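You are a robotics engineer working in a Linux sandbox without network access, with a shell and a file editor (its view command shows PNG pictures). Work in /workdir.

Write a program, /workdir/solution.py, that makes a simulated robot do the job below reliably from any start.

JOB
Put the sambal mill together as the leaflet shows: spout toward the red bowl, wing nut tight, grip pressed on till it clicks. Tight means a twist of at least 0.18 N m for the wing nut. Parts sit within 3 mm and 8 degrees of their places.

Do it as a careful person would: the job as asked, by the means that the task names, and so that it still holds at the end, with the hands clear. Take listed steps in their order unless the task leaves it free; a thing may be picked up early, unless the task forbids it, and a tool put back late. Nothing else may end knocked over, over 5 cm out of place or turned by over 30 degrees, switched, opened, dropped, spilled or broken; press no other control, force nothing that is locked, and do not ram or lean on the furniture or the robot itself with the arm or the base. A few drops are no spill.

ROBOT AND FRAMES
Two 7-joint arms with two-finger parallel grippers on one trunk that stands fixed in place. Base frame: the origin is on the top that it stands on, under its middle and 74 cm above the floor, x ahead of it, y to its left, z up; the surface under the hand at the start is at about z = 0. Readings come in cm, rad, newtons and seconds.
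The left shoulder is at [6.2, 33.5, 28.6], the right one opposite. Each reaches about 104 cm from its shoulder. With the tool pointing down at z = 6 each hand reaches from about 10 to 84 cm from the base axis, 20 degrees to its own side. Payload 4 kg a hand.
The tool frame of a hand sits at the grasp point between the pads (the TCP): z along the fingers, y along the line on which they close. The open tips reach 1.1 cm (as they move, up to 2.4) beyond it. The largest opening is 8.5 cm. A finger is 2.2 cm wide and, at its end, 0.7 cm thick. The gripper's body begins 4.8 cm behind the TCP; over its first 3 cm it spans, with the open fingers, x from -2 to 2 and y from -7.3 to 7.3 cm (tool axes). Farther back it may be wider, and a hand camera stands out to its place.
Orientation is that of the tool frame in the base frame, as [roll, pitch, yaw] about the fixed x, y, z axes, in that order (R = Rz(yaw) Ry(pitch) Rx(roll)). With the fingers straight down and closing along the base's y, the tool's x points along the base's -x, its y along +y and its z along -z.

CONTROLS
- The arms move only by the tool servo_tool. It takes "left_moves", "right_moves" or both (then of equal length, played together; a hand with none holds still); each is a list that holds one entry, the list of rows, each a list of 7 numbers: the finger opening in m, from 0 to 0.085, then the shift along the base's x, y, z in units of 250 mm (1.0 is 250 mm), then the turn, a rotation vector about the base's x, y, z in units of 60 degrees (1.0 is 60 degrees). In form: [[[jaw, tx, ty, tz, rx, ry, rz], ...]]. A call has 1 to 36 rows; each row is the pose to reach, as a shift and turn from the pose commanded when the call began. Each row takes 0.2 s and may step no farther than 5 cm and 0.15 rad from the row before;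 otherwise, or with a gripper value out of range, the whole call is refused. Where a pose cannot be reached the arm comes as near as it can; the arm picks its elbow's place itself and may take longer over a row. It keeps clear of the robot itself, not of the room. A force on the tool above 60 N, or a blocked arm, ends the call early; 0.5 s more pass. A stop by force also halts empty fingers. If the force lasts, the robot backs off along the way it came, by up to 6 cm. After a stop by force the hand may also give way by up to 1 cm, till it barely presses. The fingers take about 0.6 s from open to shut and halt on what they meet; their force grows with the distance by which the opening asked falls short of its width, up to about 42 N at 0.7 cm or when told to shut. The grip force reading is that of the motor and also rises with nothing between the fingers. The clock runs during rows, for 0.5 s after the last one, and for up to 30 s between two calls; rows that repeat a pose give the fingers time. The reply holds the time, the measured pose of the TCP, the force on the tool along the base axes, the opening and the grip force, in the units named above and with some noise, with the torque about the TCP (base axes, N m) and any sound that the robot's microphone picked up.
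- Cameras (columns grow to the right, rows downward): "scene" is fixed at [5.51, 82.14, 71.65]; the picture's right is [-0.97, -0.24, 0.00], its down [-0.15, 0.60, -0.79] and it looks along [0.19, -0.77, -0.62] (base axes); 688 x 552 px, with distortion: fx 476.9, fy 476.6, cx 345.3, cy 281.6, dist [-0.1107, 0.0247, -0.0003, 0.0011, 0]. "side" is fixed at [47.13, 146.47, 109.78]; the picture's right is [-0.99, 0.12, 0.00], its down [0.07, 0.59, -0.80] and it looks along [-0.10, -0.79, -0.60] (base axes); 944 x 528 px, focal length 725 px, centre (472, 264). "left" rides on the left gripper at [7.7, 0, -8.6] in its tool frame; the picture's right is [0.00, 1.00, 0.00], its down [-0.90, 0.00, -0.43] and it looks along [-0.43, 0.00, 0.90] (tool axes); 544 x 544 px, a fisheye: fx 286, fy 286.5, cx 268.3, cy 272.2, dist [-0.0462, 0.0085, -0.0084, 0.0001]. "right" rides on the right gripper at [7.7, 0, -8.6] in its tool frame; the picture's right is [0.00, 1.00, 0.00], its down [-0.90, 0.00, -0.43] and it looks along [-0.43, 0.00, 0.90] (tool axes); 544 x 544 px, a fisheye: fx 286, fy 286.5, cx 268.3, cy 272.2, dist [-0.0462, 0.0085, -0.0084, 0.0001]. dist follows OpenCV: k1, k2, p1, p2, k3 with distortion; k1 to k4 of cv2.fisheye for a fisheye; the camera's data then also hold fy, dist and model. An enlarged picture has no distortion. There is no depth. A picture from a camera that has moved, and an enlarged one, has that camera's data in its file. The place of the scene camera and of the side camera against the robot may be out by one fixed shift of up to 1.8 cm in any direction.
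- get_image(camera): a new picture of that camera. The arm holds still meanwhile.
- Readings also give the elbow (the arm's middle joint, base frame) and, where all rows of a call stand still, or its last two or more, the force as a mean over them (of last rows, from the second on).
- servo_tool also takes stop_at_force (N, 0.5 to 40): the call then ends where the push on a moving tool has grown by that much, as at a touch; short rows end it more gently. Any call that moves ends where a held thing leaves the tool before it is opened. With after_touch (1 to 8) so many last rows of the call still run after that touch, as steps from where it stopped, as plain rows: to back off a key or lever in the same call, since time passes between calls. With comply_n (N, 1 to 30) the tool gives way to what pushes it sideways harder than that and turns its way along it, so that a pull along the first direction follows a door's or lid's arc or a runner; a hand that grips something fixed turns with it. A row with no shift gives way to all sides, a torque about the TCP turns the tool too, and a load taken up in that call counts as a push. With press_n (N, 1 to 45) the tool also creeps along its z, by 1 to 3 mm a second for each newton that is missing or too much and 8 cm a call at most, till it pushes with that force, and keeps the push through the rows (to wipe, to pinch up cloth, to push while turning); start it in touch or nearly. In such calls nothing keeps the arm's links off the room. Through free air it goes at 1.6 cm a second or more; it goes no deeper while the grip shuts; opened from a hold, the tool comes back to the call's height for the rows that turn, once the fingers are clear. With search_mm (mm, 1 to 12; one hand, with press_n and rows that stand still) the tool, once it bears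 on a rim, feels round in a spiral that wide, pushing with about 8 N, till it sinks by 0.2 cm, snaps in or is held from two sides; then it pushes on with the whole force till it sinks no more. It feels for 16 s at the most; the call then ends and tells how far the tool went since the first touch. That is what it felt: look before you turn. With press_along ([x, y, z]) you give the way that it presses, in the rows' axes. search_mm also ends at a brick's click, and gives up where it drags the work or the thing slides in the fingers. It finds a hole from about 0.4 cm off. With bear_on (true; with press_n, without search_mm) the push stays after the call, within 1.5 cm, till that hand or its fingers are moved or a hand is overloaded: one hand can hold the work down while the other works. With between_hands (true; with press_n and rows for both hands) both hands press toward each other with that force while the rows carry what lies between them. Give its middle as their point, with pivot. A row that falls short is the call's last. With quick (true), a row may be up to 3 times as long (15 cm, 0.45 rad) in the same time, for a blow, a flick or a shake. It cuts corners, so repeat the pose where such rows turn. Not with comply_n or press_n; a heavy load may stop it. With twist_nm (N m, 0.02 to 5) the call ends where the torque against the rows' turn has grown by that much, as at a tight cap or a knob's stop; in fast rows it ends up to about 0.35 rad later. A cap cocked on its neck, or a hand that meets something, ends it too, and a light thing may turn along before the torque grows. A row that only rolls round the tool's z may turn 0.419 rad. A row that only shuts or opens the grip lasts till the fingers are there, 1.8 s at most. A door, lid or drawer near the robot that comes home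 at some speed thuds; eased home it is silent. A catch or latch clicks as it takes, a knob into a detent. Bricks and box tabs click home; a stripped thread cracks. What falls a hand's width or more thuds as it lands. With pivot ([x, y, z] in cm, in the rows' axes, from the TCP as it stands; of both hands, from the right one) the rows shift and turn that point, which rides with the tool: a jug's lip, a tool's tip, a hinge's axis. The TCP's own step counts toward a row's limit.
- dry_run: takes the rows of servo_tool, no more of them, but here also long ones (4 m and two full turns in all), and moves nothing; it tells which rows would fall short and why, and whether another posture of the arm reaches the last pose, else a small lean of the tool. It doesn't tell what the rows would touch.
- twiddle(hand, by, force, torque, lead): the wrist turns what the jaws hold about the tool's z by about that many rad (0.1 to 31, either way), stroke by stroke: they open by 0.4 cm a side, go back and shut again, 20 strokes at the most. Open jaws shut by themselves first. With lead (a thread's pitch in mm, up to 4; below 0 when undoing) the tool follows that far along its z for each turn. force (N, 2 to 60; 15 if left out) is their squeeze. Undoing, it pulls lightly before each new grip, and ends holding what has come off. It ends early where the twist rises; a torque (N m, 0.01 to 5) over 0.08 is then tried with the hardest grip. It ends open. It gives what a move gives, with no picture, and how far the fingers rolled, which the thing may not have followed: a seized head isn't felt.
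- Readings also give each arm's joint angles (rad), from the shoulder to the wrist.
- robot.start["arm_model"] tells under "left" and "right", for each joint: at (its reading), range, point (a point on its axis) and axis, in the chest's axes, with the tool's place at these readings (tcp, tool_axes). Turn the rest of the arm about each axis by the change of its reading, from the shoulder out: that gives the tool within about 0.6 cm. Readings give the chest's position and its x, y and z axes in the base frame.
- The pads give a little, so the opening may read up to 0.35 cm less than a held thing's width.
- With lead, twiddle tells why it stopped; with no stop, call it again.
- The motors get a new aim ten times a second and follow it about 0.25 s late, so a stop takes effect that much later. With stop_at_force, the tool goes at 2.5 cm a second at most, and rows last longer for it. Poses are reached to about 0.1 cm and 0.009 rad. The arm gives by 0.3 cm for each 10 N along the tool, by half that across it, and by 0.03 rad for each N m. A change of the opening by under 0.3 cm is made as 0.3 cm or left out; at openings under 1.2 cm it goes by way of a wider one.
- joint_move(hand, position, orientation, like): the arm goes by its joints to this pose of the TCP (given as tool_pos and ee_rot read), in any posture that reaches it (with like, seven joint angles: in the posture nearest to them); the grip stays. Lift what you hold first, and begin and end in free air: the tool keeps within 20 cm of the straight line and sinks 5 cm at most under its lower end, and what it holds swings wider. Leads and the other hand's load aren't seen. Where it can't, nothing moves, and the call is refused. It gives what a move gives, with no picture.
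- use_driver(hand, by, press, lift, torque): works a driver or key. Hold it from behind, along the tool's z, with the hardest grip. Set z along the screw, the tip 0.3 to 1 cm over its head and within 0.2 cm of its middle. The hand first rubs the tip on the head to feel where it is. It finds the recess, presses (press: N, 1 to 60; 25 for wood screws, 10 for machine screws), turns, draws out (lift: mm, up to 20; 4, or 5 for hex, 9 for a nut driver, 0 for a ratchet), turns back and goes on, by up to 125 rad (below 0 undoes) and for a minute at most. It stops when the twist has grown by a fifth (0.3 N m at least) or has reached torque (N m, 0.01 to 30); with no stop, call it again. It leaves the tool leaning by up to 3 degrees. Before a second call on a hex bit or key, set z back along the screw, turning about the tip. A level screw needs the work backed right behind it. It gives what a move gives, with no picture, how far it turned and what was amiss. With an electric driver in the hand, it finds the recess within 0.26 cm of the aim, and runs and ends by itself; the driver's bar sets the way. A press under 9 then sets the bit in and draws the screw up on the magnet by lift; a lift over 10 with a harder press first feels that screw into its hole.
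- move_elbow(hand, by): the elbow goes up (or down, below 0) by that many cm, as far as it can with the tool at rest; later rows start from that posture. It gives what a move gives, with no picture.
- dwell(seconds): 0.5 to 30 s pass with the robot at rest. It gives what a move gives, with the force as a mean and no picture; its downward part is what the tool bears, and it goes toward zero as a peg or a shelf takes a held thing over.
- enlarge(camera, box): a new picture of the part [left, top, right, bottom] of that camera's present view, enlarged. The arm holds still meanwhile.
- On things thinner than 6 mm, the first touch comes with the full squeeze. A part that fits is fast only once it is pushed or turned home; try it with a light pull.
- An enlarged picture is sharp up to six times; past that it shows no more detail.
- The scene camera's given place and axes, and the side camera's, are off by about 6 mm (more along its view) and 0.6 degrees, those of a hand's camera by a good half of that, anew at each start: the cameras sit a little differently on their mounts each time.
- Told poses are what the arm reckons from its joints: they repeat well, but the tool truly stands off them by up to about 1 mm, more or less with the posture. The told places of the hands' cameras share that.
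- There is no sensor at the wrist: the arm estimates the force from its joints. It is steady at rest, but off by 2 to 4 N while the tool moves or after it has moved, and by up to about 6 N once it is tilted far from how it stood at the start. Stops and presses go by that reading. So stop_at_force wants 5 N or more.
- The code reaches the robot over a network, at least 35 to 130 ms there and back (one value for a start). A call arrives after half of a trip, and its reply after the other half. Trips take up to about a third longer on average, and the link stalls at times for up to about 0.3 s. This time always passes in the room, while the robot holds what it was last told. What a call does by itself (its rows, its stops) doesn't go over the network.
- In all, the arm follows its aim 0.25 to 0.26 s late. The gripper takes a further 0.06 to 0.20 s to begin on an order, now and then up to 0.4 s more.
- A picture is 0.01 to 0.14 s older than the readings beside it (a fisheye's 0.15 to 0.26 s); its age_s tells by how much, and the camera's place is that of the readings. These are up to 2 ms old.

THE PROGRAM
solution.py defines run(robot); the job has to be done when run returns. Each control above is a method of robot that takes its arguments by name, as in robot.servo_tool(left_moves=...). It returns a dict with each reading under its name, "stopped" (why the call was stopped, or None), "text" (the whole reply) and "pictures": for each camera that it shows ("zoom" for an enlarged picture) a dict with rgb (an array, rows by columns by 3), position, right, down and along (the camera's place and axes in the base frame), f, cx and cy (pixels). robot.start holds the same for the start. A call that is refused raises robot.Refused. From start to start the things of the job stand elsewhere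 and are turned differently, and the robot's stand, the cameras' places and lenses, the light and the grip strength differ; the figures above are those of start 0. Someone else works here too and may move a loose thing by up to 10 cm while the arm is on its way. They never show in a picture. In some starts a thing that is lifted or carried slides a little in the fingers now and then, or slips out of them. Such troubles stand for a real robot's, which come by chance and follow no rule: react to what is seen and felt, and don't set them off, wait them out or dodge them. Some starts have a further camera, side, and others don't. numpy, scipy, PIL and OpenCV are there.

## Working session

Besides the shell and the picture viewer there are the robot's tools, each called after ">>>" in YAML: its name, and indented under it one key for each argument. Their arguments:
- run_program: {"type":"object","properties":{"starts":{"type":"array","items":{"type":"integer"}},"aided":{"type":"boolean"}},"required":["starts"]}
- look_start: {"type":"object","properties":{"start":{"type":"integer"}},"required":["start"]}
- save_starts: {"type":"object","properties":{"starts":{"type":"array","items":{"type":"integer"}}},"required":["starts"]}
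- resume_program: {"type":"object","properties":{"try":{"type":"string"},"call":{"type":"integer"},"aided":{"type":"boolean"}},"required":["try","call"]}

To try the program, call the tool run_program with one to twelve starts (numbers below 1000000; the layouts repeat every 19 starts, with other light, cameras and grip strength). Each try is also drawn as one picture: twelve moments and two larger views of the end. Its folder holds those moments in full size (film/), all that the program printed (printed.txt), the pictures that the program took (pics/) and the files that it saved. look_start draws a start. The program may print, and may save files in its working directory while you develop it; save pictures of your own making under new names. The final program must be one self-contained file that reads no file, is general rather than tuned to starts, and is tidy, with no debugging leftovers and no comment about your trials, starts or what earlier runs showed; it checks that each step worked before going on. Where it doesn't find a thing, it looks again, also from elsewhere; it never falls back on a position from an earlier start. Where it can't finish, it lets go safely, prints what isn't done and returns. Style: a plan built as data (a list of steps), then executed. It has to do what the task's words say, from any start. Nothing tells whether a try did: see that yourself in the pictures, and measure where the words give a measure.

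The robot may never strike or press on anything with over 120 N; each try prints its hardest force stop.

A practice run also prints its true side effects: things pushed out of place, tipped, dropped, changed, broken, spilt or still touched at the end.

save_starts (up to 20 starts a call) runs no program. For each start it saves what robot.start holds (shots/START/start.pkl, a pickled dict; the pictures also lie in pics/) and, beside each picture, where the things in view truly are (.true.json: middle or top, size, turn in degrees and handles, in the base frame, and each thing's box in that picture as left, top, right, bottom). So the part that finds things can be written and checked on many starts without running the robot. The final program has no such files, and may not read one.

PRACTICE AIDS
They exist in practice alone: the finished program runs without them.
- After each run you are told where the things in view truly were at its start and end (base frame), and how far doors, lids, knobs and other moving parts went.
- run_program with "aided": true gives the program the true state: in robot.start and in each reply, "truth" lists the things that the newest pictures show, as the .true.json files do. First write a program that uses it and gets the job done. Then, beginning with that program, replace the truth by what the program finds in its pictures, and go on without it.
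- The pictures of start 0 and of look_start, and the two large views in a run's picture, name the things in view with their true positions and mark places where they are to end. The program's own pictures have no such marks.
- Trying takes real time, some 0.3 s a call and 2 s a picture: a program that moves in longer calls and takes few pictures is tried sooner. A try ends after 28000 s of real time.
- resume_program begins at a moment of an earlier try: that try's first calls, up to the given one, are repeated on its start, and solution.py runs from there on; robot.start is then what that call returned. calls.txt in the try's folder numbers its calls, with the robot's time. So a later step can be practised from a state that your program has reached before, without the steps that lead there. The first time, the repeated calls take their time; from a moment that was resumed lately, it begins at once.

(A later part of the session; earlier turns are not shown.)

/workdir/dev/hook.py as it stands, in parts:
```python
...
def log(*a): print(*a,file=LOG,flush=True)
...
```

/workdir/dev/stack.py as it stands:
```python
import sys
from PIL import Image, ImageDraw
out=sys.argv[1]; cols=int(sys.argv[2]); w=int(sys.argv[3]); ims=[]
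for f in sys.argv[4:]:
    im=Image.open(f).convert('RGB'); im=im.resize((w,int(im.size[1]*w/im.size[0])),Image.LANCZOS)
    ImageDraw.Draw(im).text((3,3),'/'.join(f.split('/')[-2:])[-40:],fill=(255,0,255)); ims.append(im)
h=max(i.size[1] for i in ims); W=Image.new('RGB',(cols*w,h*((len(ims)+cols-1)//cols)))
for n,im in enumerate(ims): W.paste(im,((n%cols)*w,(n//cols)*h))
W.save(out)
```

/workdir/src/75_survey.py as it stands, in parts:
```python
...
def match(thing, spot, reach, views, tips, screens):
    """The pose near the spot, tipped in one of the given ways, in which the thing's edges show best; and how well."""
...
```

```bash
cd /workdir; grep -h OVER runs/020_*/log.txt; grep -n "TROUBLE\|TRUTH moved\|FIND\|heard\|==" runs/020_start28/log.txt | cut -c1-220; grep -n -B8 -A3 "heard: thud" runs/020_start28/log.txt | cut -c1-200; grep -n -B6 -A6 "TROUBLE" runs/020_start24/log.txt | cut -c1-200 | tail -32
```

```text
OVER 0/0:0.24 0/0:0.25 1/1:0.18 2/2:0.29 3/3:0.34 4/4:0.36 5/5:0.33 6/6:0.27 7/7:0.35 10/9:0.36 13/12:0.57 16/15:0.33 19/18:0.34 22/21:0.32 25/23:0.48 28/26:0.62 31/29:0.60 33/32:0.55 36/35:0.56 39/37:0.74 42/40:0.73 45/43:0.85 []
OVER 0/0:0.12 0/1:0.12 1/2:0.16 3/3:0.16 3/4:0.17 4/5:0.21 5/6:0.15 6/7:0.07 7/8:0.18 10/10:0.23 13/13:0.29 16/15:0.32 19/18:0.34 22/21:0.36 25/24:0.37 28/26:0.33 31/30:0.50 34/32:0.50 36/35:0.46 40/38:0.57 43/41:0.49 45/44:0.64 []
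OVER 0/0:0.15 0/1:0.20 1/2:0.22 2/3:0.23 3/3:0.23 4/4:0.19 5/5:0.18 6/6:0.20 7/7:0.21 10/10:0.24 13/12:0.24 16/15:0.32 19/18:0.36 22/21:0.40 25/24:0.37 28/27:0.46 31/30:0.43 34/33:0.40 37/35:0.46 40/38:0.52 43/41:0.55 45/44:0.61 []
OVER 0/0:-0.03 0/1:0.02 1/1:0.04 2/2:0.04 3/3:0.06 4/4:0.14 5/5:0.12 6/6:0.19 7/7:0.16 10/9:0.21 13/12:0.18 16/15:0.19 19/18:0.27 22/21:0.22 25/23:0.29 28/26:0.25 31/29:0.31 34/32:0.37 36/35:0.32 39/37:0.43 43/41:0.42 45/43:0.60 []
OVER 0/0:0.26 1/1:0.26 1/2:0.25 3/3:0.27 3/3:0.20 5/4:0.32 6/5:0.29 7/6:0.20 8/6:0.27 10/8:0.39 13/11:0.39 16/14:0.49 19/16:0.49 22/19:0.54 25/22:0.55 28/25:0.56 31/28:0.58 34/31:0.57 36/33:0.56 39/36:0.62 42/39:0.57 45/42:0.66 []
1:== setup cpu 1
19:== pan on the boss, spout toward the bowl cpu 11
51:== lower burr on the boss cpu 24
87:[99 219s] l joint  [41.47 43.12 25.12] z=22.41 F [ 0.   0.5 -0.9] Mz 0.0 w 4.52 stopped (left hand): the held thing left the tool; the commanded pose is now the measured one heard: thud
88:  TROUBLE the left arm was stopped: stopped (left hand): the held thing left the tool; the commanded pose is now the measured one
90:== lower burr on the boss cpu 33
91:  FIND {'name': 'lower burr', 'centre': [41.3, 43.5, 1.5], 'size': [5.7, 5.7, 3.0], 'yaw': -128.0, 'tilt': 0, 'foot_top_z': [0.0, 3.0]}
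176:  TROUBLE the lower burr does not go down to its seat
178:== lower burr on the boss cpu 90
220:  TROUBLE the lower burr is not properly in the fingers
222:== lower burr on the boss cpu 143
223:  FIND {'name': 'lower burr', 'centre': [18.7, 22.9, 19.8], 'size': [5.7, 5.7, 3.0], 'yaw': -135.0, 'tilt': 34, 'foot_top_z': [16.4, 23.2]}
79-[91 203s] l servo {'stop_at_force': 9.0} [48.92 52.7   4.58]  F [ 0.7 -2.3  0.7] Mz 0.13 w 7.04 
80-    fit sight lower burr [ 0.    0.01 -0.04] [0. 0. 0.] sup 0.95
81-[93 206s] l servo {'stop_at_force': 9.0} [50.46 52.33  2.68]  F [-0.8 -0.8  0.8] Mz 0.08 w 7.04 
82-    fit sight lower burr [-0.01 -0.01  0.03] [0. 0. 0.] sup 0.95
83-[95 207s] l servo  [50.46 52.29  2.71]  F [ 0.4 -0.6  1.1] Mz 0.16 w 5.48 
84-[96 208s] l servo  [50.48 52.24  4.71] z=2.00 F [ 0.  -1.4 -5. ] Mz 0.1 w 5.48 
85-[97 210s] l servo  [50.46 52.26 11.69] z=8.98 F [ 0.8 -1.1 -4.3] Mz -0.04 w 5.48 
86-[98 217s] l joint  [38.7  65.54 26.26] z=23.74 F [ 1.4  1.  -4.1] Mz -0.07 w 5.48 
87:[99 219s] l joint  [41.47 43.12 25.12] z=22.41 F [ 0.   0.5 -0.9] Mz 0.0 w 4.52 stopped (left hand): the held thing left the tool; the commanded pose is now the measured one heard: thud
88-  TROUBLE the left arm was stopped: stopped (left hand): the held thing left the tool; the commanded pose is now the measured one
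89-[100 220s] l servo  [41.47 43.45 25.08]  F [-0.4 -0.7  0.1] Mz -0.18 w 6.32 
90-== lower burr on the boss cpu 33
31-  FIND {'name': 'spouted pan', 'centre': [30.5, 26.9, 1.2], 'size': [14.5, 10.6, 2.4], 'yaw': -88.0, 'tilt': 0, 'foot_top_z': [0.0, 2.4]}
32-[40 77s] r joint  [ 34.97 -46.53  42.58]  F [ 1.  -0.2  0.1] Mz 0.03 w 8.52 
33-[41 78s] l servo  [33.57 21.51 14.09]  F [-0.4  0.2 -0.6] Mz -0.39 w 1.92 
34-[42 87s] l joint  [37.   22.16 11.75]  F [-0.6  0.3  0.1] Mz -0.25 w 1.92 
--
211-    fit sight crank [-0.04  0.06 -0.02] [ 0.   0.  -0.1] sup 0.70
212-[230 458s] l servo {'stop_at_force': 9.0} [ 32.5  -16.5    2.55]  F [ 0.2 -0.3  0.9] Mz -0.29 w 3.08 
213-    fit sight crank [-0.03 -0.05  0.11] [0. 0. 0.] sup 0.74
214-[232 460s] l servo  [ 32.55 -16.56   2.58]  F [-0.3  0.1  0.7] Mz -0.38 w 1.6 
215-[233 461s] l servo  [ 32.55 -16.49   4.65] z=2.08 F [ 1.7  0.5 -2.4] Mz -0.42 w 1.6 
216-[234 462s] l servo  [ 32.54 -16.48  11.61] z=9.03 F [-0.6 -0.6 -1.1] Mz -0.12 w 0.6 stopped in row 4 (left hand): the held thing left the tool; the commanded pose is now the measured one
217:  TROUBLE the crank is not properly in the fingers
218-[235 464s] l servo  [ 32.54 -16.49  11.62]  F [-0.5 -0.7 -0.9] Mz -0.12 w 2.4 
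219-[236 466s] l servo  [ 32.47 -16.47  20.59]  F [ 0.5 -1.  -2.2] Mz -0.17 w 2.4 
220-== crank on the upper burr's hexagon cpu 77
221-  FIND {'name': 'crank', 'centre': [33.3, -15.2, 1.5], 'size': [12.4, 2.9, 3.0], 'yaw': 131.0, 'tilt': 0, 'foot_top_z': [0.0, 3.0]}
222-[240 467s] r joint  [ 34.99 -46.54  42.61]  F [ 0.4 -0.7 -0.2] Mz -0.08 w 8.52 
223-[241 468s] l servo  [ 32.47 -16.49  20.56]  F [ 0.3 -1.  -2. ] Mz -0.17 w 3.08 
--
314-    fit sight wing nut [-0.03  0.01 -0.02] [ 0.   0.  -0.8] sup 0.85
315-[339 649s] r servo {'stop_at_force': 9.0} [11.12 12.44  2.72]  F [-0.7 -0.2  0.2] Mz -0.06 w 3.32 
316-    fit sight wing nut [ 0.05 -0.03 -0.  ] [ 0.   0.  -0.1] sup 0.86
317-[341 651s] r servo  [11.11 12.43  2.73]  F [-0.8 -0.1  0.5] Mz -0.06 w 1.84 
318-[342 652s] r servo  [11.11 12.45  4.75] z=2.02 F [-0.5 -0.7 -0.5] Mz 0.01 w 1.84 
319-[343 654s] r servo  [11.13 12.5  10.41] z=7.68 F [-0.3 -0.6 -0.4] Mz -0.09 w 0.84 stopped in row 4 (right hand): the held thing left the tool; the commanded pose is now the measured one
320:  TROUBLE the wing nut is not properly in the fingers
321-[344 655s] r servo  [11.13 12.55 10.45]  F [ 0.2 -0.4 -0.7] Mz -0.07 w 2.64 
322-[345 657s] r servo  [11.12 12.45 19.52]  F [ 0.1 -0.7 -1.2] Mz -0.02 w 2.64 
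323-== wing nut started on the thread cpu 110
324-  FIND {'name': 'wing nut', 'centre': [11.3, 12.4, 1.0], 'size': [4.0, 1.9, 2.1], 'yaw': -3.0, 'tilt': 0, 'foot_top_z': [0.0, 2.1]}
325-[349 658s] l joint  [35.07 46.53 42.57]  F [-0.2 -0.9 -0.2] Mz -0.06 w 3.68 
326-[350 660s] r servo  [11.13 12.45 19.46]  F [ 0.3 -0.8 -1.6] Mz -0.01 w 3.36 
```

```bash
cd /workdir; sed -n 100,135p runs/020_start28/log.txt | cut -c1-200; ls runs/020_start28 | tr '\n' ' ' | cut -c1-1500
```

```text
    fit sight lower burr [0.02 0.02 0.05] [0. 0. 0.] sup 0.95
[114 236s] l servo {'stop_at_force': 9.0} [41.22 44.11  2.7 ]  F [ 0.2  0.6 -0.6] Mz -0.1 w 7.04 
    fit sight lower burr [-0.   -0.01 -0.  ] [0. 0. 0.] sup 0.97
[116 237s] l servo  [41.21 44.12  2.69]  F [ 0.4  0.5 -1.1] Mz -0.08 w 5.48 
[117 238s] l servo  [41.2  44.13  4.72] z=2.03 F [-0.5  0.6 -5.2] Mz -0.01 w 5.48 
[118 240s] l servo  [41.18 44.06 11.75] z=9.06 F [-2.1  1.  -6.7] Mz 0.06 w 5.48 
[119 243s] l joint  [39.65 64.58 26.21] z=23.70 F [-0.3  0.2 -4.4] Mz -0.13 w 5.48 
[120 248s] l joint  [19.14 22.4  26.6 ] z=23.91 F [ 1.7  1.5 -5.4] Mz 0.15 w 5.48 
[121 249s] r servo  [ 37.97 -33.03  42.63]  F [-1.  -1.3  0.8] Mz 0.04 w 8.52 
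[122 276s] r joint  [ 20.12 -25.01  44.07]  F [-0.5 -0.6  0.5] Mz -0.08 w 8.52 
[123 280s] r joint  [ 6.63 -6.07 46.2 ]  F [-0.8 -0.5  1.4] Mz -0.05 w 8.52 
[124 284s] r joint  [-3.65 16.98 34.48]  F [-0.3 -1.1  1.2] Mz 0.09 w 8.52 
    fit fitted lower burr [ 0.13  0.1  -0.11] [6.1 1.5 0. ] sup 0.20 [-0.14 -0.27 -0.25] [-0.05  0.06 -0.14]
    fit fitted lower burr [ 0.17 -0.07  0.03] [ 0.4 -0.3 -0. ] sup 0.86 [-0.15 -0.04 -0.1 ] [-0.06  0.03 -0.11]
[128 290s] l servo {'stop_at_force': 12.0} [18.92 22.93 25.55] z=21.66 F [ 1.  -0.3 -2.9] Mz -0.06 w 5.48 
    fit fitted lower burr [-0.02  0.03 -0.04] [-0.1  0.  -0. ] sup 0.89 [-0.12 -0.1  -0.01] [-0.05  0.   -0.05]
[131 292s] l servo {'stop_at_force': 12.0} [18.86 22.88 25.1 ] z=21.17 F [ 1.4  0.7 -3.5] Mz -0.02 w 5.48 
[132 297s] l servo {'stop_at_force': 7.0} [18.91 22.86 20.98] z=17.05 F [ 0.4  0.9 -1.4] Mz 0.05 w 5.48 stopped in row 23 (left hand): the force on the tool changed by as much as was asked; the comman
[133 306s] l servo {'press_n': 7.0, 'search_mm': 2.5} [18.93 22.92 15.91] z=11.99 F [-0.6  1.7 -2.3] Mz 0.11 w 5.48 stopped in row 2 (left hand): it sank and bears again, or is held from two sides; th
      clock: 306.2
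[134 307s] l servo {'stop_at_force': 7.0} [18.92 22.93 15.91] z=11.99 F [ 0.   1.5 -3.3] Mz -0.06 w 5.48 stopped in row 3 (left hand): the force on the tool changed by as much as was asked; the comman
[135 312s] l servo {'press_n': 7.0, 'search_mm': 2.5} [18.88 22.9  15.93] z=12.00 F [ 1.8  1.7 -2.4] Mz -0.01 w 5.48 stopped in row 2 (left hand): it sank and bears again, or is held from two sides; t
      clock: 311.7
    fit fitted lower burr [-0.05 -0.03  0.01] [-0.  0. -0.] sup 0.92 [-0.1  -0.1  -0.07] [-0.01  0.01 -0.09]
[138 315s] l servo  [18.91 22.9  16.71] z=12.79 F [ 1.8  1.5 -4.3] Mz -0.08 w 5.48 
[139 316s] l servo {'stop_at_force': 12.0} [18.9  22.92 16.68] z=12.76 F [ 1.9  1.4 -5.4] Mz 0.06 w 5.48 
    fit fitted lower burr [-0.    0.01  0.04] [ 0.1 -0.   0. ] sup 0.93 [-0.11 -0.11 -0.09] [-0.01 -0.   -0.15]
[142 318s] l servo {'stop_at_force': 12.0} [18.96 22.88 16.24] z=12.37 F [ 2.2  0.5 -1.1] Mz 0.06 w 5.48 
[143 320s] l servo {'stop_at_force': 7.0} [18.92 22.94 15.93] z=12.06 F [ 1.3  2.1 -1.6] Mz 0.07 w 5.48 stopped in row 4 (left hand): the force on the tool changed by as much as was asked; the command
[144 324s] l servo {'press_n': 7.0, 'search_mm': 2.5} [18.88 22.92 15.93] z=12.06 F [ 2.1 -0.3 -2.7] Mz 0.0 w 5.48 stopped in row 2 (left hand): it sank and bears again, or is held from two sides; the
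      clock: 324.3
    fit fitted lower burr [ 0.01 -0.01 -0.05] [-0.   0.1  0. ] sup 0.92 [-0.12 -0.12 -0.08] [-0.01  0.01 -0.08]
[147 327s] l servo  [18.89 22.9  16.76] z=12.83 F [ 1.5  1.5 -5.3] Mz -0.08 w 5.48 
[148 328s] l servo {'stop_at_force': 12.0} [18.98 22.92 16.74] z=12.81 F [ 0.2  2.3 -5.9] Mz -0.13 w 5.48 
    fit fitted lower burr [-0.01 -0.02 -0.  ] [-0. -0. -0.] sup 0.93 [-0.14 -0.12 -0.06] [-0.03  0.01 -0.07]
[151 330s] l servo {'stop_at_force': 12.0} [18.95 22.88 16.28] z=12.35 F [ 0.7  2.1 -3.9] Mz -0.04 w 5.48 
calls.txt film film.png log.txt ov048_fitted_pan.jpg ov051_fitted_pan.jpg ov057_fitted_pan.jpg ov061_inspect_pan.jpg ov127_fitted_burr.jpg ov130_fitted_burr.jpg ov137_fitted_burr.jpg ov141_fitted_burr.jpg ov146_fitted_burr.jpg ov150_fitted_burr.jpg ov155_fitted_burr.jpg ov159_fitted_burr.jpg ov164_fitted_burr.jpg ov168_fitted_burr.jpg ov173_fitted_burr.jpg ov177_fitted_burr.jpg ov182_fitted_burr.jpg ov186_fitted_burr.jpg ov191_fitted_burr.jpg ov195_fitted_burr.jpg ov231_fitted_burr.jpg ov234_fitted_burr.jpg pics printed.txt solution.py state_0.txt state_1.txt 
```

View /workdir/runs/020_start28/ov137_fitted_burr.jpg

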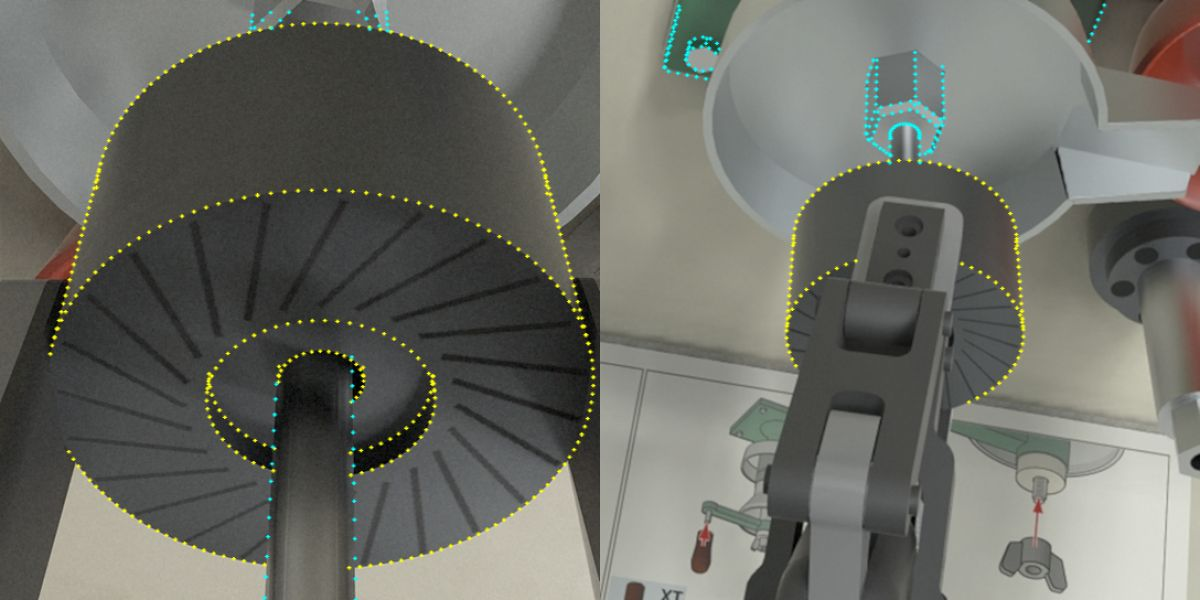

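```bash
cd /workdir; sed -n 92,99p runs/020_start28/log.txt | cut -c1-200; sed -n 170,222p runs/020_start28/log.txt | cut -c1-170 | grep -v "clock"
```

```text
[104 223s] r joint  [ 37.96 -33.03  42.63]  F [-1.1 -1.2  0.7] Mz 0.06 w 8.52 
[105 224s] l servo  [41.47 43.46 25.08]  F [-0.5 -0.8  0.1] Mz -0.14 w 7.04 
[106 226s] l joint  [40.53 49.74 16.69]  F [-0.4  1.1  0.1] Mz 0.06 w 7.04 
[107 228s] l joint  [40.53 49.73  9.68]  F [-2.5  1.5  0.9] Mz 0.26 w 7.04 
    fit sight lower burr [-0.03  0.01  0.03] [0. 0. 0.] sup 0.92
[110 231s] l servo {'stop_at_force': 9.0} [40.8  47.53  6.94]  F [-0.8  2.3  1.5] Mz 0.03 w 7.04 
    fit sight lower burr [-0.   -0.04  0.02] [0. 0. 0.] sup 0.93
[112 234s] l servo {'stop_at_force': 9.0} [40.97 45.66  4.69]  F [-0.5  2.7 -0.3] Mz -0.08 w 7.04 
    fit fitted lower burr [-0.01  0.   -0.01] [-0.1 -0.   0. ] sup 0.94 [-0.13 -0.06 -0.06] [-0.01  0.01 -0.1 ]
[192 389s] l servo  [18.86 22.93 16.78] z=12.87 F [ 2.1  0.8 -3.8] Mz -0.07 w 5.48 
[193 390s] l servo {'stop_at_force': 12.0} [18.93 22.9  16.73] z=12.82 F [ 2.1  1.2 -3.9] Mz -0.1 w 5.48 
    fit fitted lower burr [ 0.01 -0.    0.  ] [0.1 0.1 0. ] sup 0.93 [-0.12 -0.09 -0.07] [-0.01  0.   -0.14]
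[196 392s] l servo {'stop_at_force': 12.0} [18.93 22.91 16.3 ] z=12.40 F [ 2.3  1.8 -2.5] Mz -0.03 w 5.48 
  TROUBLE the lower burr does not go down to its seat
[197 398s] l servo {'stop_at_force': 20} [18.91 22.94 27.71] z=23.81 F [ 1.   1.9 -4.5] Mz -0.11 w 5.48 
== lower burr on the boss cpu 90
[198 404s] r joint  [ 3.73 -5.44 47.8 ]  F [-1.7 -0.9  1.1] Mz -0.31 w 8.52 
[199 408s] r joint  [ 33.19 -10.69  44.82]  F [-2.   0.   0.9] Mz 0.04 w 8.52 
[200 411s] r joint  [ 37.99 -33.06  42.61]  F [-0.7  0.8  1.2] Mz -0.02 w 8.52 
[201 416s] l joint  [39.06 51.97 23.86] z=19.96 F [ 2.6  0.4 -3.9] Mz 0.02 w 5.48 
[202 418s] l joint  [39.09 51.92  8.91] z=5.01 F [-0.2  1.3 -2.7] Mz -0.01 w 5.48 
[203 420s] l servo {'stop_at_force': 7.0} [39.1  51.95  5.33] z=1.43 F [ 1.7  1.8 -2.8] Mz 0.06 w 5.48 
[204 423s] l servo {'stop_at_force': 7.0} [39.08 51.92  3.91] z=0.01 F [ 1.3  0.8 -1.2] Mz 0.06 w 5.48 
[205 424s] l servo  [39.07 51.93  3.8 ]  F [2.  0.9 1.3] Mz 0.02 w 6.36 
[206 426s] l servo  [40.4  52.22 12.78]  F [ 0.   0.9 -0.2] Mz 0.01 w 6.36 
[207 428s] r joint  [ 38.02 -33.03  42.61]  F [-0.7  0.9  1.2] Mz -0.01 w 8.52 
[208 429s] l servo  [40.4  52.23 12.74]  F [ 0.1  0.9 -0.2] Mz 0.0 w 7.08 
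[209 434s] l joint  [32.88 53.58  9.67]  F [ 1.  -2.6 -0.4] Mz 0.2 w 7.08 
    fit sight lower burr [ 0.13  0.06 -0.01] [0. 0. 0.] sup 0.92
[212 437s] l servo {'stop_at_force': 9.0} [35.13 53.07  6.92]  F [ 0.4 -1.5 -1.3] Mz 0.19 w 7.04 
    fit sight lower burr [ 0.03 -0.   -0.01] [0. 0. 0.] sup 0.97
[214 440s] l servo {'stop_at_force': 9.0} [37.08 52.63  4.62]  F [ 1.7 -2.4 -0.4] Mz 0.21 w 7.04 
    fit sight lower burr [ 0.02 -0.02 -0.01] [0. 0. 0.] sup 0.96
[216 442s] l servo {'stop_at_force': 9.0} [38.57 52.2   2.72]  F [-0.2 -1.5  0.1] Mz 0.21 w 7.04 
    fit sight lower burr [-0.01  0.09  0.01] [0. 0. 0.] sup 0.95
[218 443s] l servo  [38.58 52.19  2.71]  F [-0.2 -0.4  0.3] Mz 0.13 w 5.48 
[219 445s] l servo  [38.59 52.27  4.84] z=2.13 F [-0.8 -0.9  2.9] Mz 0.06 w 5.48 
[220 446s] l servo  [38.55 52.2  11.69] z=8.98 F [ 0.3 -1.  -5.3] Mz 0.01 w 5.48 
[221 453s] l joint  [35.04 52.25 32.4 ] z=29.91 F [ 1.9 -0.8 -4.4] Mz -0.04 w 5.48 
[222 458s] l joint  [19.23 22.54 26.61] z=23.90 F [ 3.2  2.1 -2.8] Mz 0.29 w 5.48 
[223 458s] r servo  [ 38.02 -33.02  42.61]  F [-0.5  0.8  1.3] Mz -0.01 w 8.52 
[224 490s] r joint  [ 27.76 -20.94  43.06]  F [ 0.1 -0.7  1.3] Mz -0.13 w 8.52 
[225 493s] r joint  [ 13.8  -18.74  44.09]  F [-0.1  0.  -0.2] Mz 0.0 w 8.52 
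[226 495s] r joint  [-1.87 10.3  57.66]  F [-1.8 -0.5 -0.5] Mz -0.26 w 8.52 
[227 503s] r joint  [-8.67 26.75 39.91]  F [-3.2  0.4  2.2] Mz -0.13 w 8.52 
[228 508s] r joint  [-3.63 16.98 34.48]  F [-1.3 -0.8  0.9] Mz 0.01 w 8.52 
    fit fitted lower burr [0.15 0.22 0.06] [-0.1  0.5  0. ] sup 0.28 [-0.17 -0.09  0.02] [-0.02 -0.06 -0.08]
    fit fitted lower burr [0.07 0.46 0.06] [0.3 0.8 0. ] sup 0.49 [-0.17 -0.01 -0.02] [-0.02 -0.04  0.01]
    fit fitted lower burr [0.14 0.15 0.26] [ 3.8 -1.8  0. ] sup 0.32 [-0.16  0.15  0.22] [-0.03  0.05  0.07]
    fit fitted lower burr [ 0.02 -0.09 -0.11] [-1.8 -1.4 -0. ] sup 0.37 [-0.17  0.05 -0.01] [-0.02 -0.13 -0.02]
[232 516s] l servo {'stop_at_force': 12.0} [19.53 20.61 23.99] z=21.64 F [-0.4  5.6  0.6] Mz 0.21 w 5.48 
    fit fitted lower burr [0.26 0.06 0.02] [-0.2  0.5  0. ] sup 0.48 [-0.01  0.   -0.08] [-0.01  0.01  0.1 ]
    fit fitted lower burr [ 0.29 -0.02 -0.04] [-2.8 -2.8  0. ] sup 0.41 [-0.03 -0.   -0.12] [-0.01 -0.07  0.  ]
    fit fitted lower burr [ 0.32  0.29 -0.98] [-3.9 -0.4 -0. ] sup 0.37 [ 0.24  0.04 -0.02] [-0.01 -0.01  0.04]
    fit fitted lower burr [-0.28 -0.21  0.06] [ 0.  -0.1 -0. ] sup 0.38 [0.07 0.13 0.14] [-0.02  0.04  0.12]
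[235 526s] l servo {'stop_at_force': 12.0} [19.24 20.56 23.58] z=21.27 F [3.3 5.4 0.1] Mz 0.11 w 5.48 
[236 527s] l servo {'stop_at_force': 7.0} [19.25 20.45 22.75] z=20.43 F [2.  1.3 1.8] Mz 0.32 w 4.56 stopped in row 4 (left hand): the held thing left the tool; the comma
  TROUBLE the lower burr is not properly in the fingers
[237 528s] l servo  [19.25 20.46 22.75]  F [2.  1.1 1.9] Mz 0.31 w 6.36 
== lower burr on the boss cpu 143
```

```bash
cd /workdir; python dev/stack.py /tmp/m.jpg 1 1100 runs/020_start28/ov231_fitted_burr.jpg runs/020_start28/ov234_fitted_burr.jpg
```

```text
(no output)
```

View /tmp/m.jpg

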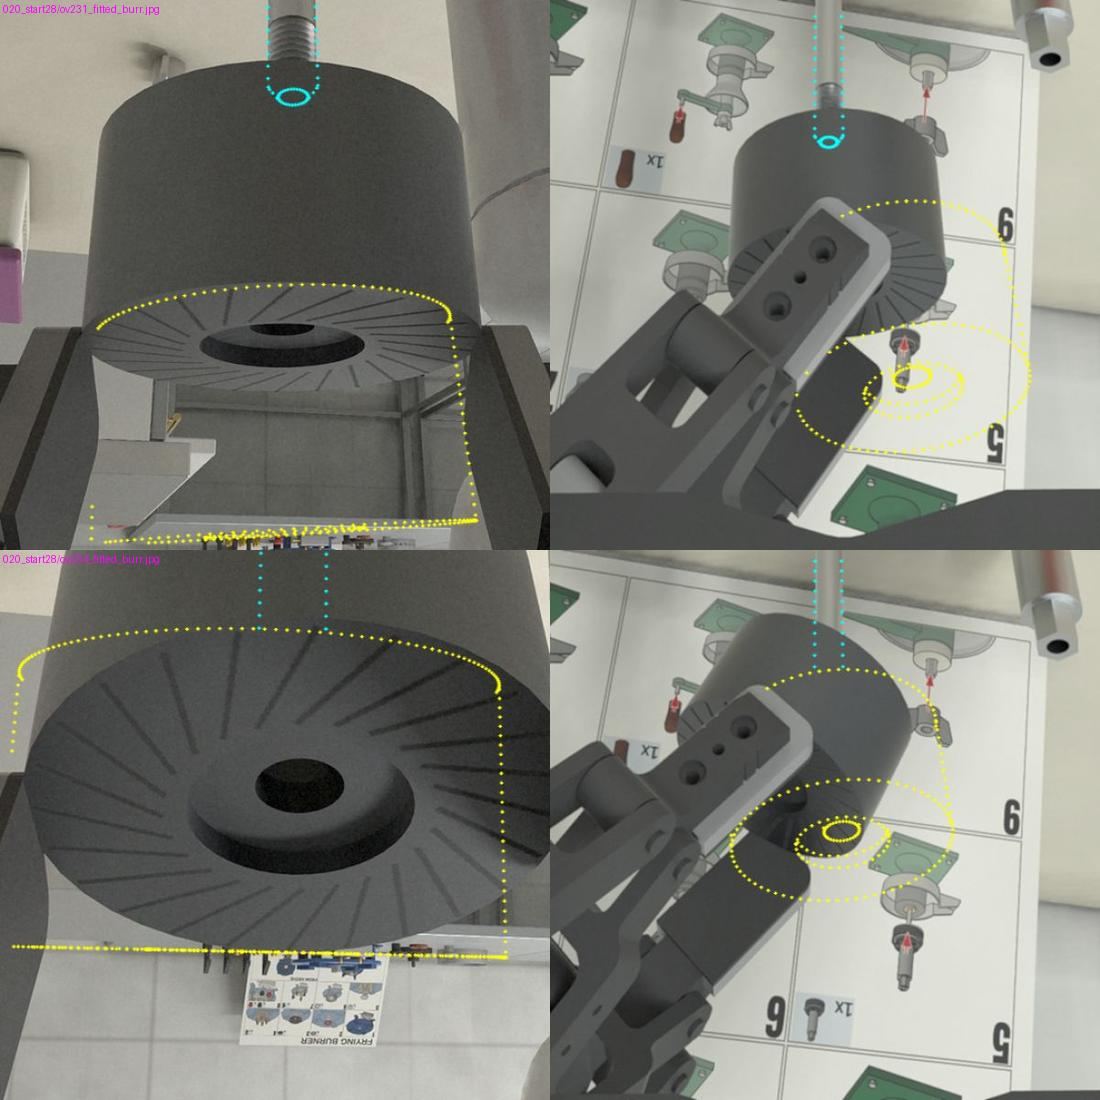

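```bash
cd /workdir; cat > dev/sups.py <<'EOF'
import sys,glob,re,collections,numpy as np
D=collections.defaultdict(list)
for f in sum((glob.glob(f'/workdir/runs/{r}_*/log.txt') for r in sys.argv[1:]),[]):
    prev=None
    for l in open(f):
        m=re.match(r'\s+fit (\w+) ([a-z ]+) \[.*sup ([\d.]+)',l)
        if m:
            k=(m[1],m[2]); s=float(m[3])
            if k==prev and k[0]=='fitted': D[k][-1]=max(D[k][-1],(s,f[14:-8]))
            else: D[k].append((s,f[14:-8]))
            prev=k
        else: prev=None
for k in sorted(D):
    v=sorted(D[k]); print(*k,len(v),'med',v[len(v)//2][0],'low',' '.join(f'{s}@{r.split("start")[1]}' for s,r in v[:5]))
EOF
python dev/sups.py 019 020
```

```text
calibrate mill base 84 med 0.78 low 0.71@28 0.72@28 0.72@28 0.72@28 0.73@28
fitted brass spacer 36 med 0.88 low 0.62@24 0.72@25 0.77@24 0.79@20 0.79@31
fitted crank 36 med 0.81 low 0.62@22 0.66@22 0.66@22 0.68@22 0.68@22
fitted crank grip 21 med 0.91 low 0.85@20 0.87@26 0.87@26 0.88@25 0.88@25
fitted hopper 36 med 0.81 low 0.64@26 0.64@26 0.73@22 0.74@22 0.76@25
fitted lower burr 54 med 0.87 low 0.48@28 0.49@28 0.78@22 0.78@35 0.8@25
fitted nylon washer 36 med 0.87 low 0.79@24 0.81@24 0.81@35 0.82@22 0.83@25
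fitted spouted pan 44 med 0.79 low 0.34@28 0.38@28 0.47@20 0.74@22 0.74@35
fitted upper burr 36 med 0.82 low 0.72@35 0.76@35 0.77@35 0.78@26 0.79@22
fitted wing nut 30 med 0.72 low 0.61@31 0.65@31 0.65@31 0.65@31 0.66@31
follow_base crank 7 med 0.76 low 0.64@25 0.66@20 0.75@26 0.76@31 0.77@22
follow_base upper burr 12 med 0.76 low 0.62@31 0.71@35 0.72@20 0.72@22 0.72@26
inspect brass spacer 12 med 0.81 low 0.45@35 0.6@22 0.62@35 0.69@26 0.72@31
inspect crank 12 med 0.77 low 0.43@24 0.51@26 0.62@26 0.76@22 0.76@31
inspect crank grip 14 med 0.89 low 0.64@22 0.75@25 0.76@31 0.77@26 0.78@25
inspect hopper 12 med 0.81 low 0.56@22 0.59@26 0.61@31 0.66@31 0.75@26
inspect lower burr 12 med 0.75 low 0.6@35 0.63@31 0.65@31 0.68@26 0.7@22
inspect nylon washer 12 med 0.81 low 0.67@26 0.67@35 0.68@22 0.72@22 0.72@35
inspect spouted pan 14 med 0.76 low 0.59@26 0.62@26 0.65@22 0.65@35 0.66@25
inspect upper burr 12 med 0.77 low 0.54@25 0.57@26 0.61@22 0.64@31 0.66@31
inspect wing nut 10 med 0.67 low 0.38@24 0.39@22 0.4@26 0.58@25 0.67@26
sight brass spacer 48 med 0.97 low 0.92@26 0.93@31 0.93@26 0.94@22 0.94@25
sight crank 77 med 0.76 low 0.0@35 0.55@35 0.57@35 0.6@26 0.63@35
sight crank grip 28 med 0.98 low 0.83@25 0.87@20 0.88@25 0.89@20 0.89@20
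sight hopper 52 med 0.86 low 0.48@31 0.73@25 0.78@35 0.79@35 0.81@35
sight lower burr 101 med 0.91 low 0.09@28 0.14@31 0.36@28 0.36@28 0.39@28
sight nylon washer 56 med 0.96 low 0.78@20 0.84@24 0.9@22 0.9@26 0.91@22
sight spouted pan 66 med 0.82 low 0.07@20 0.07@22 0.08@35 0.1@24 0.67@28
sight upper burr 48 med 0.84 low 0.77@31 0.8@26 0.8@35 0.8@35 0.81@20
sight wing nut 112 med 0.78 low 0.61@22 0.63@22 0.64@22 0.66@22 0.66@35
```

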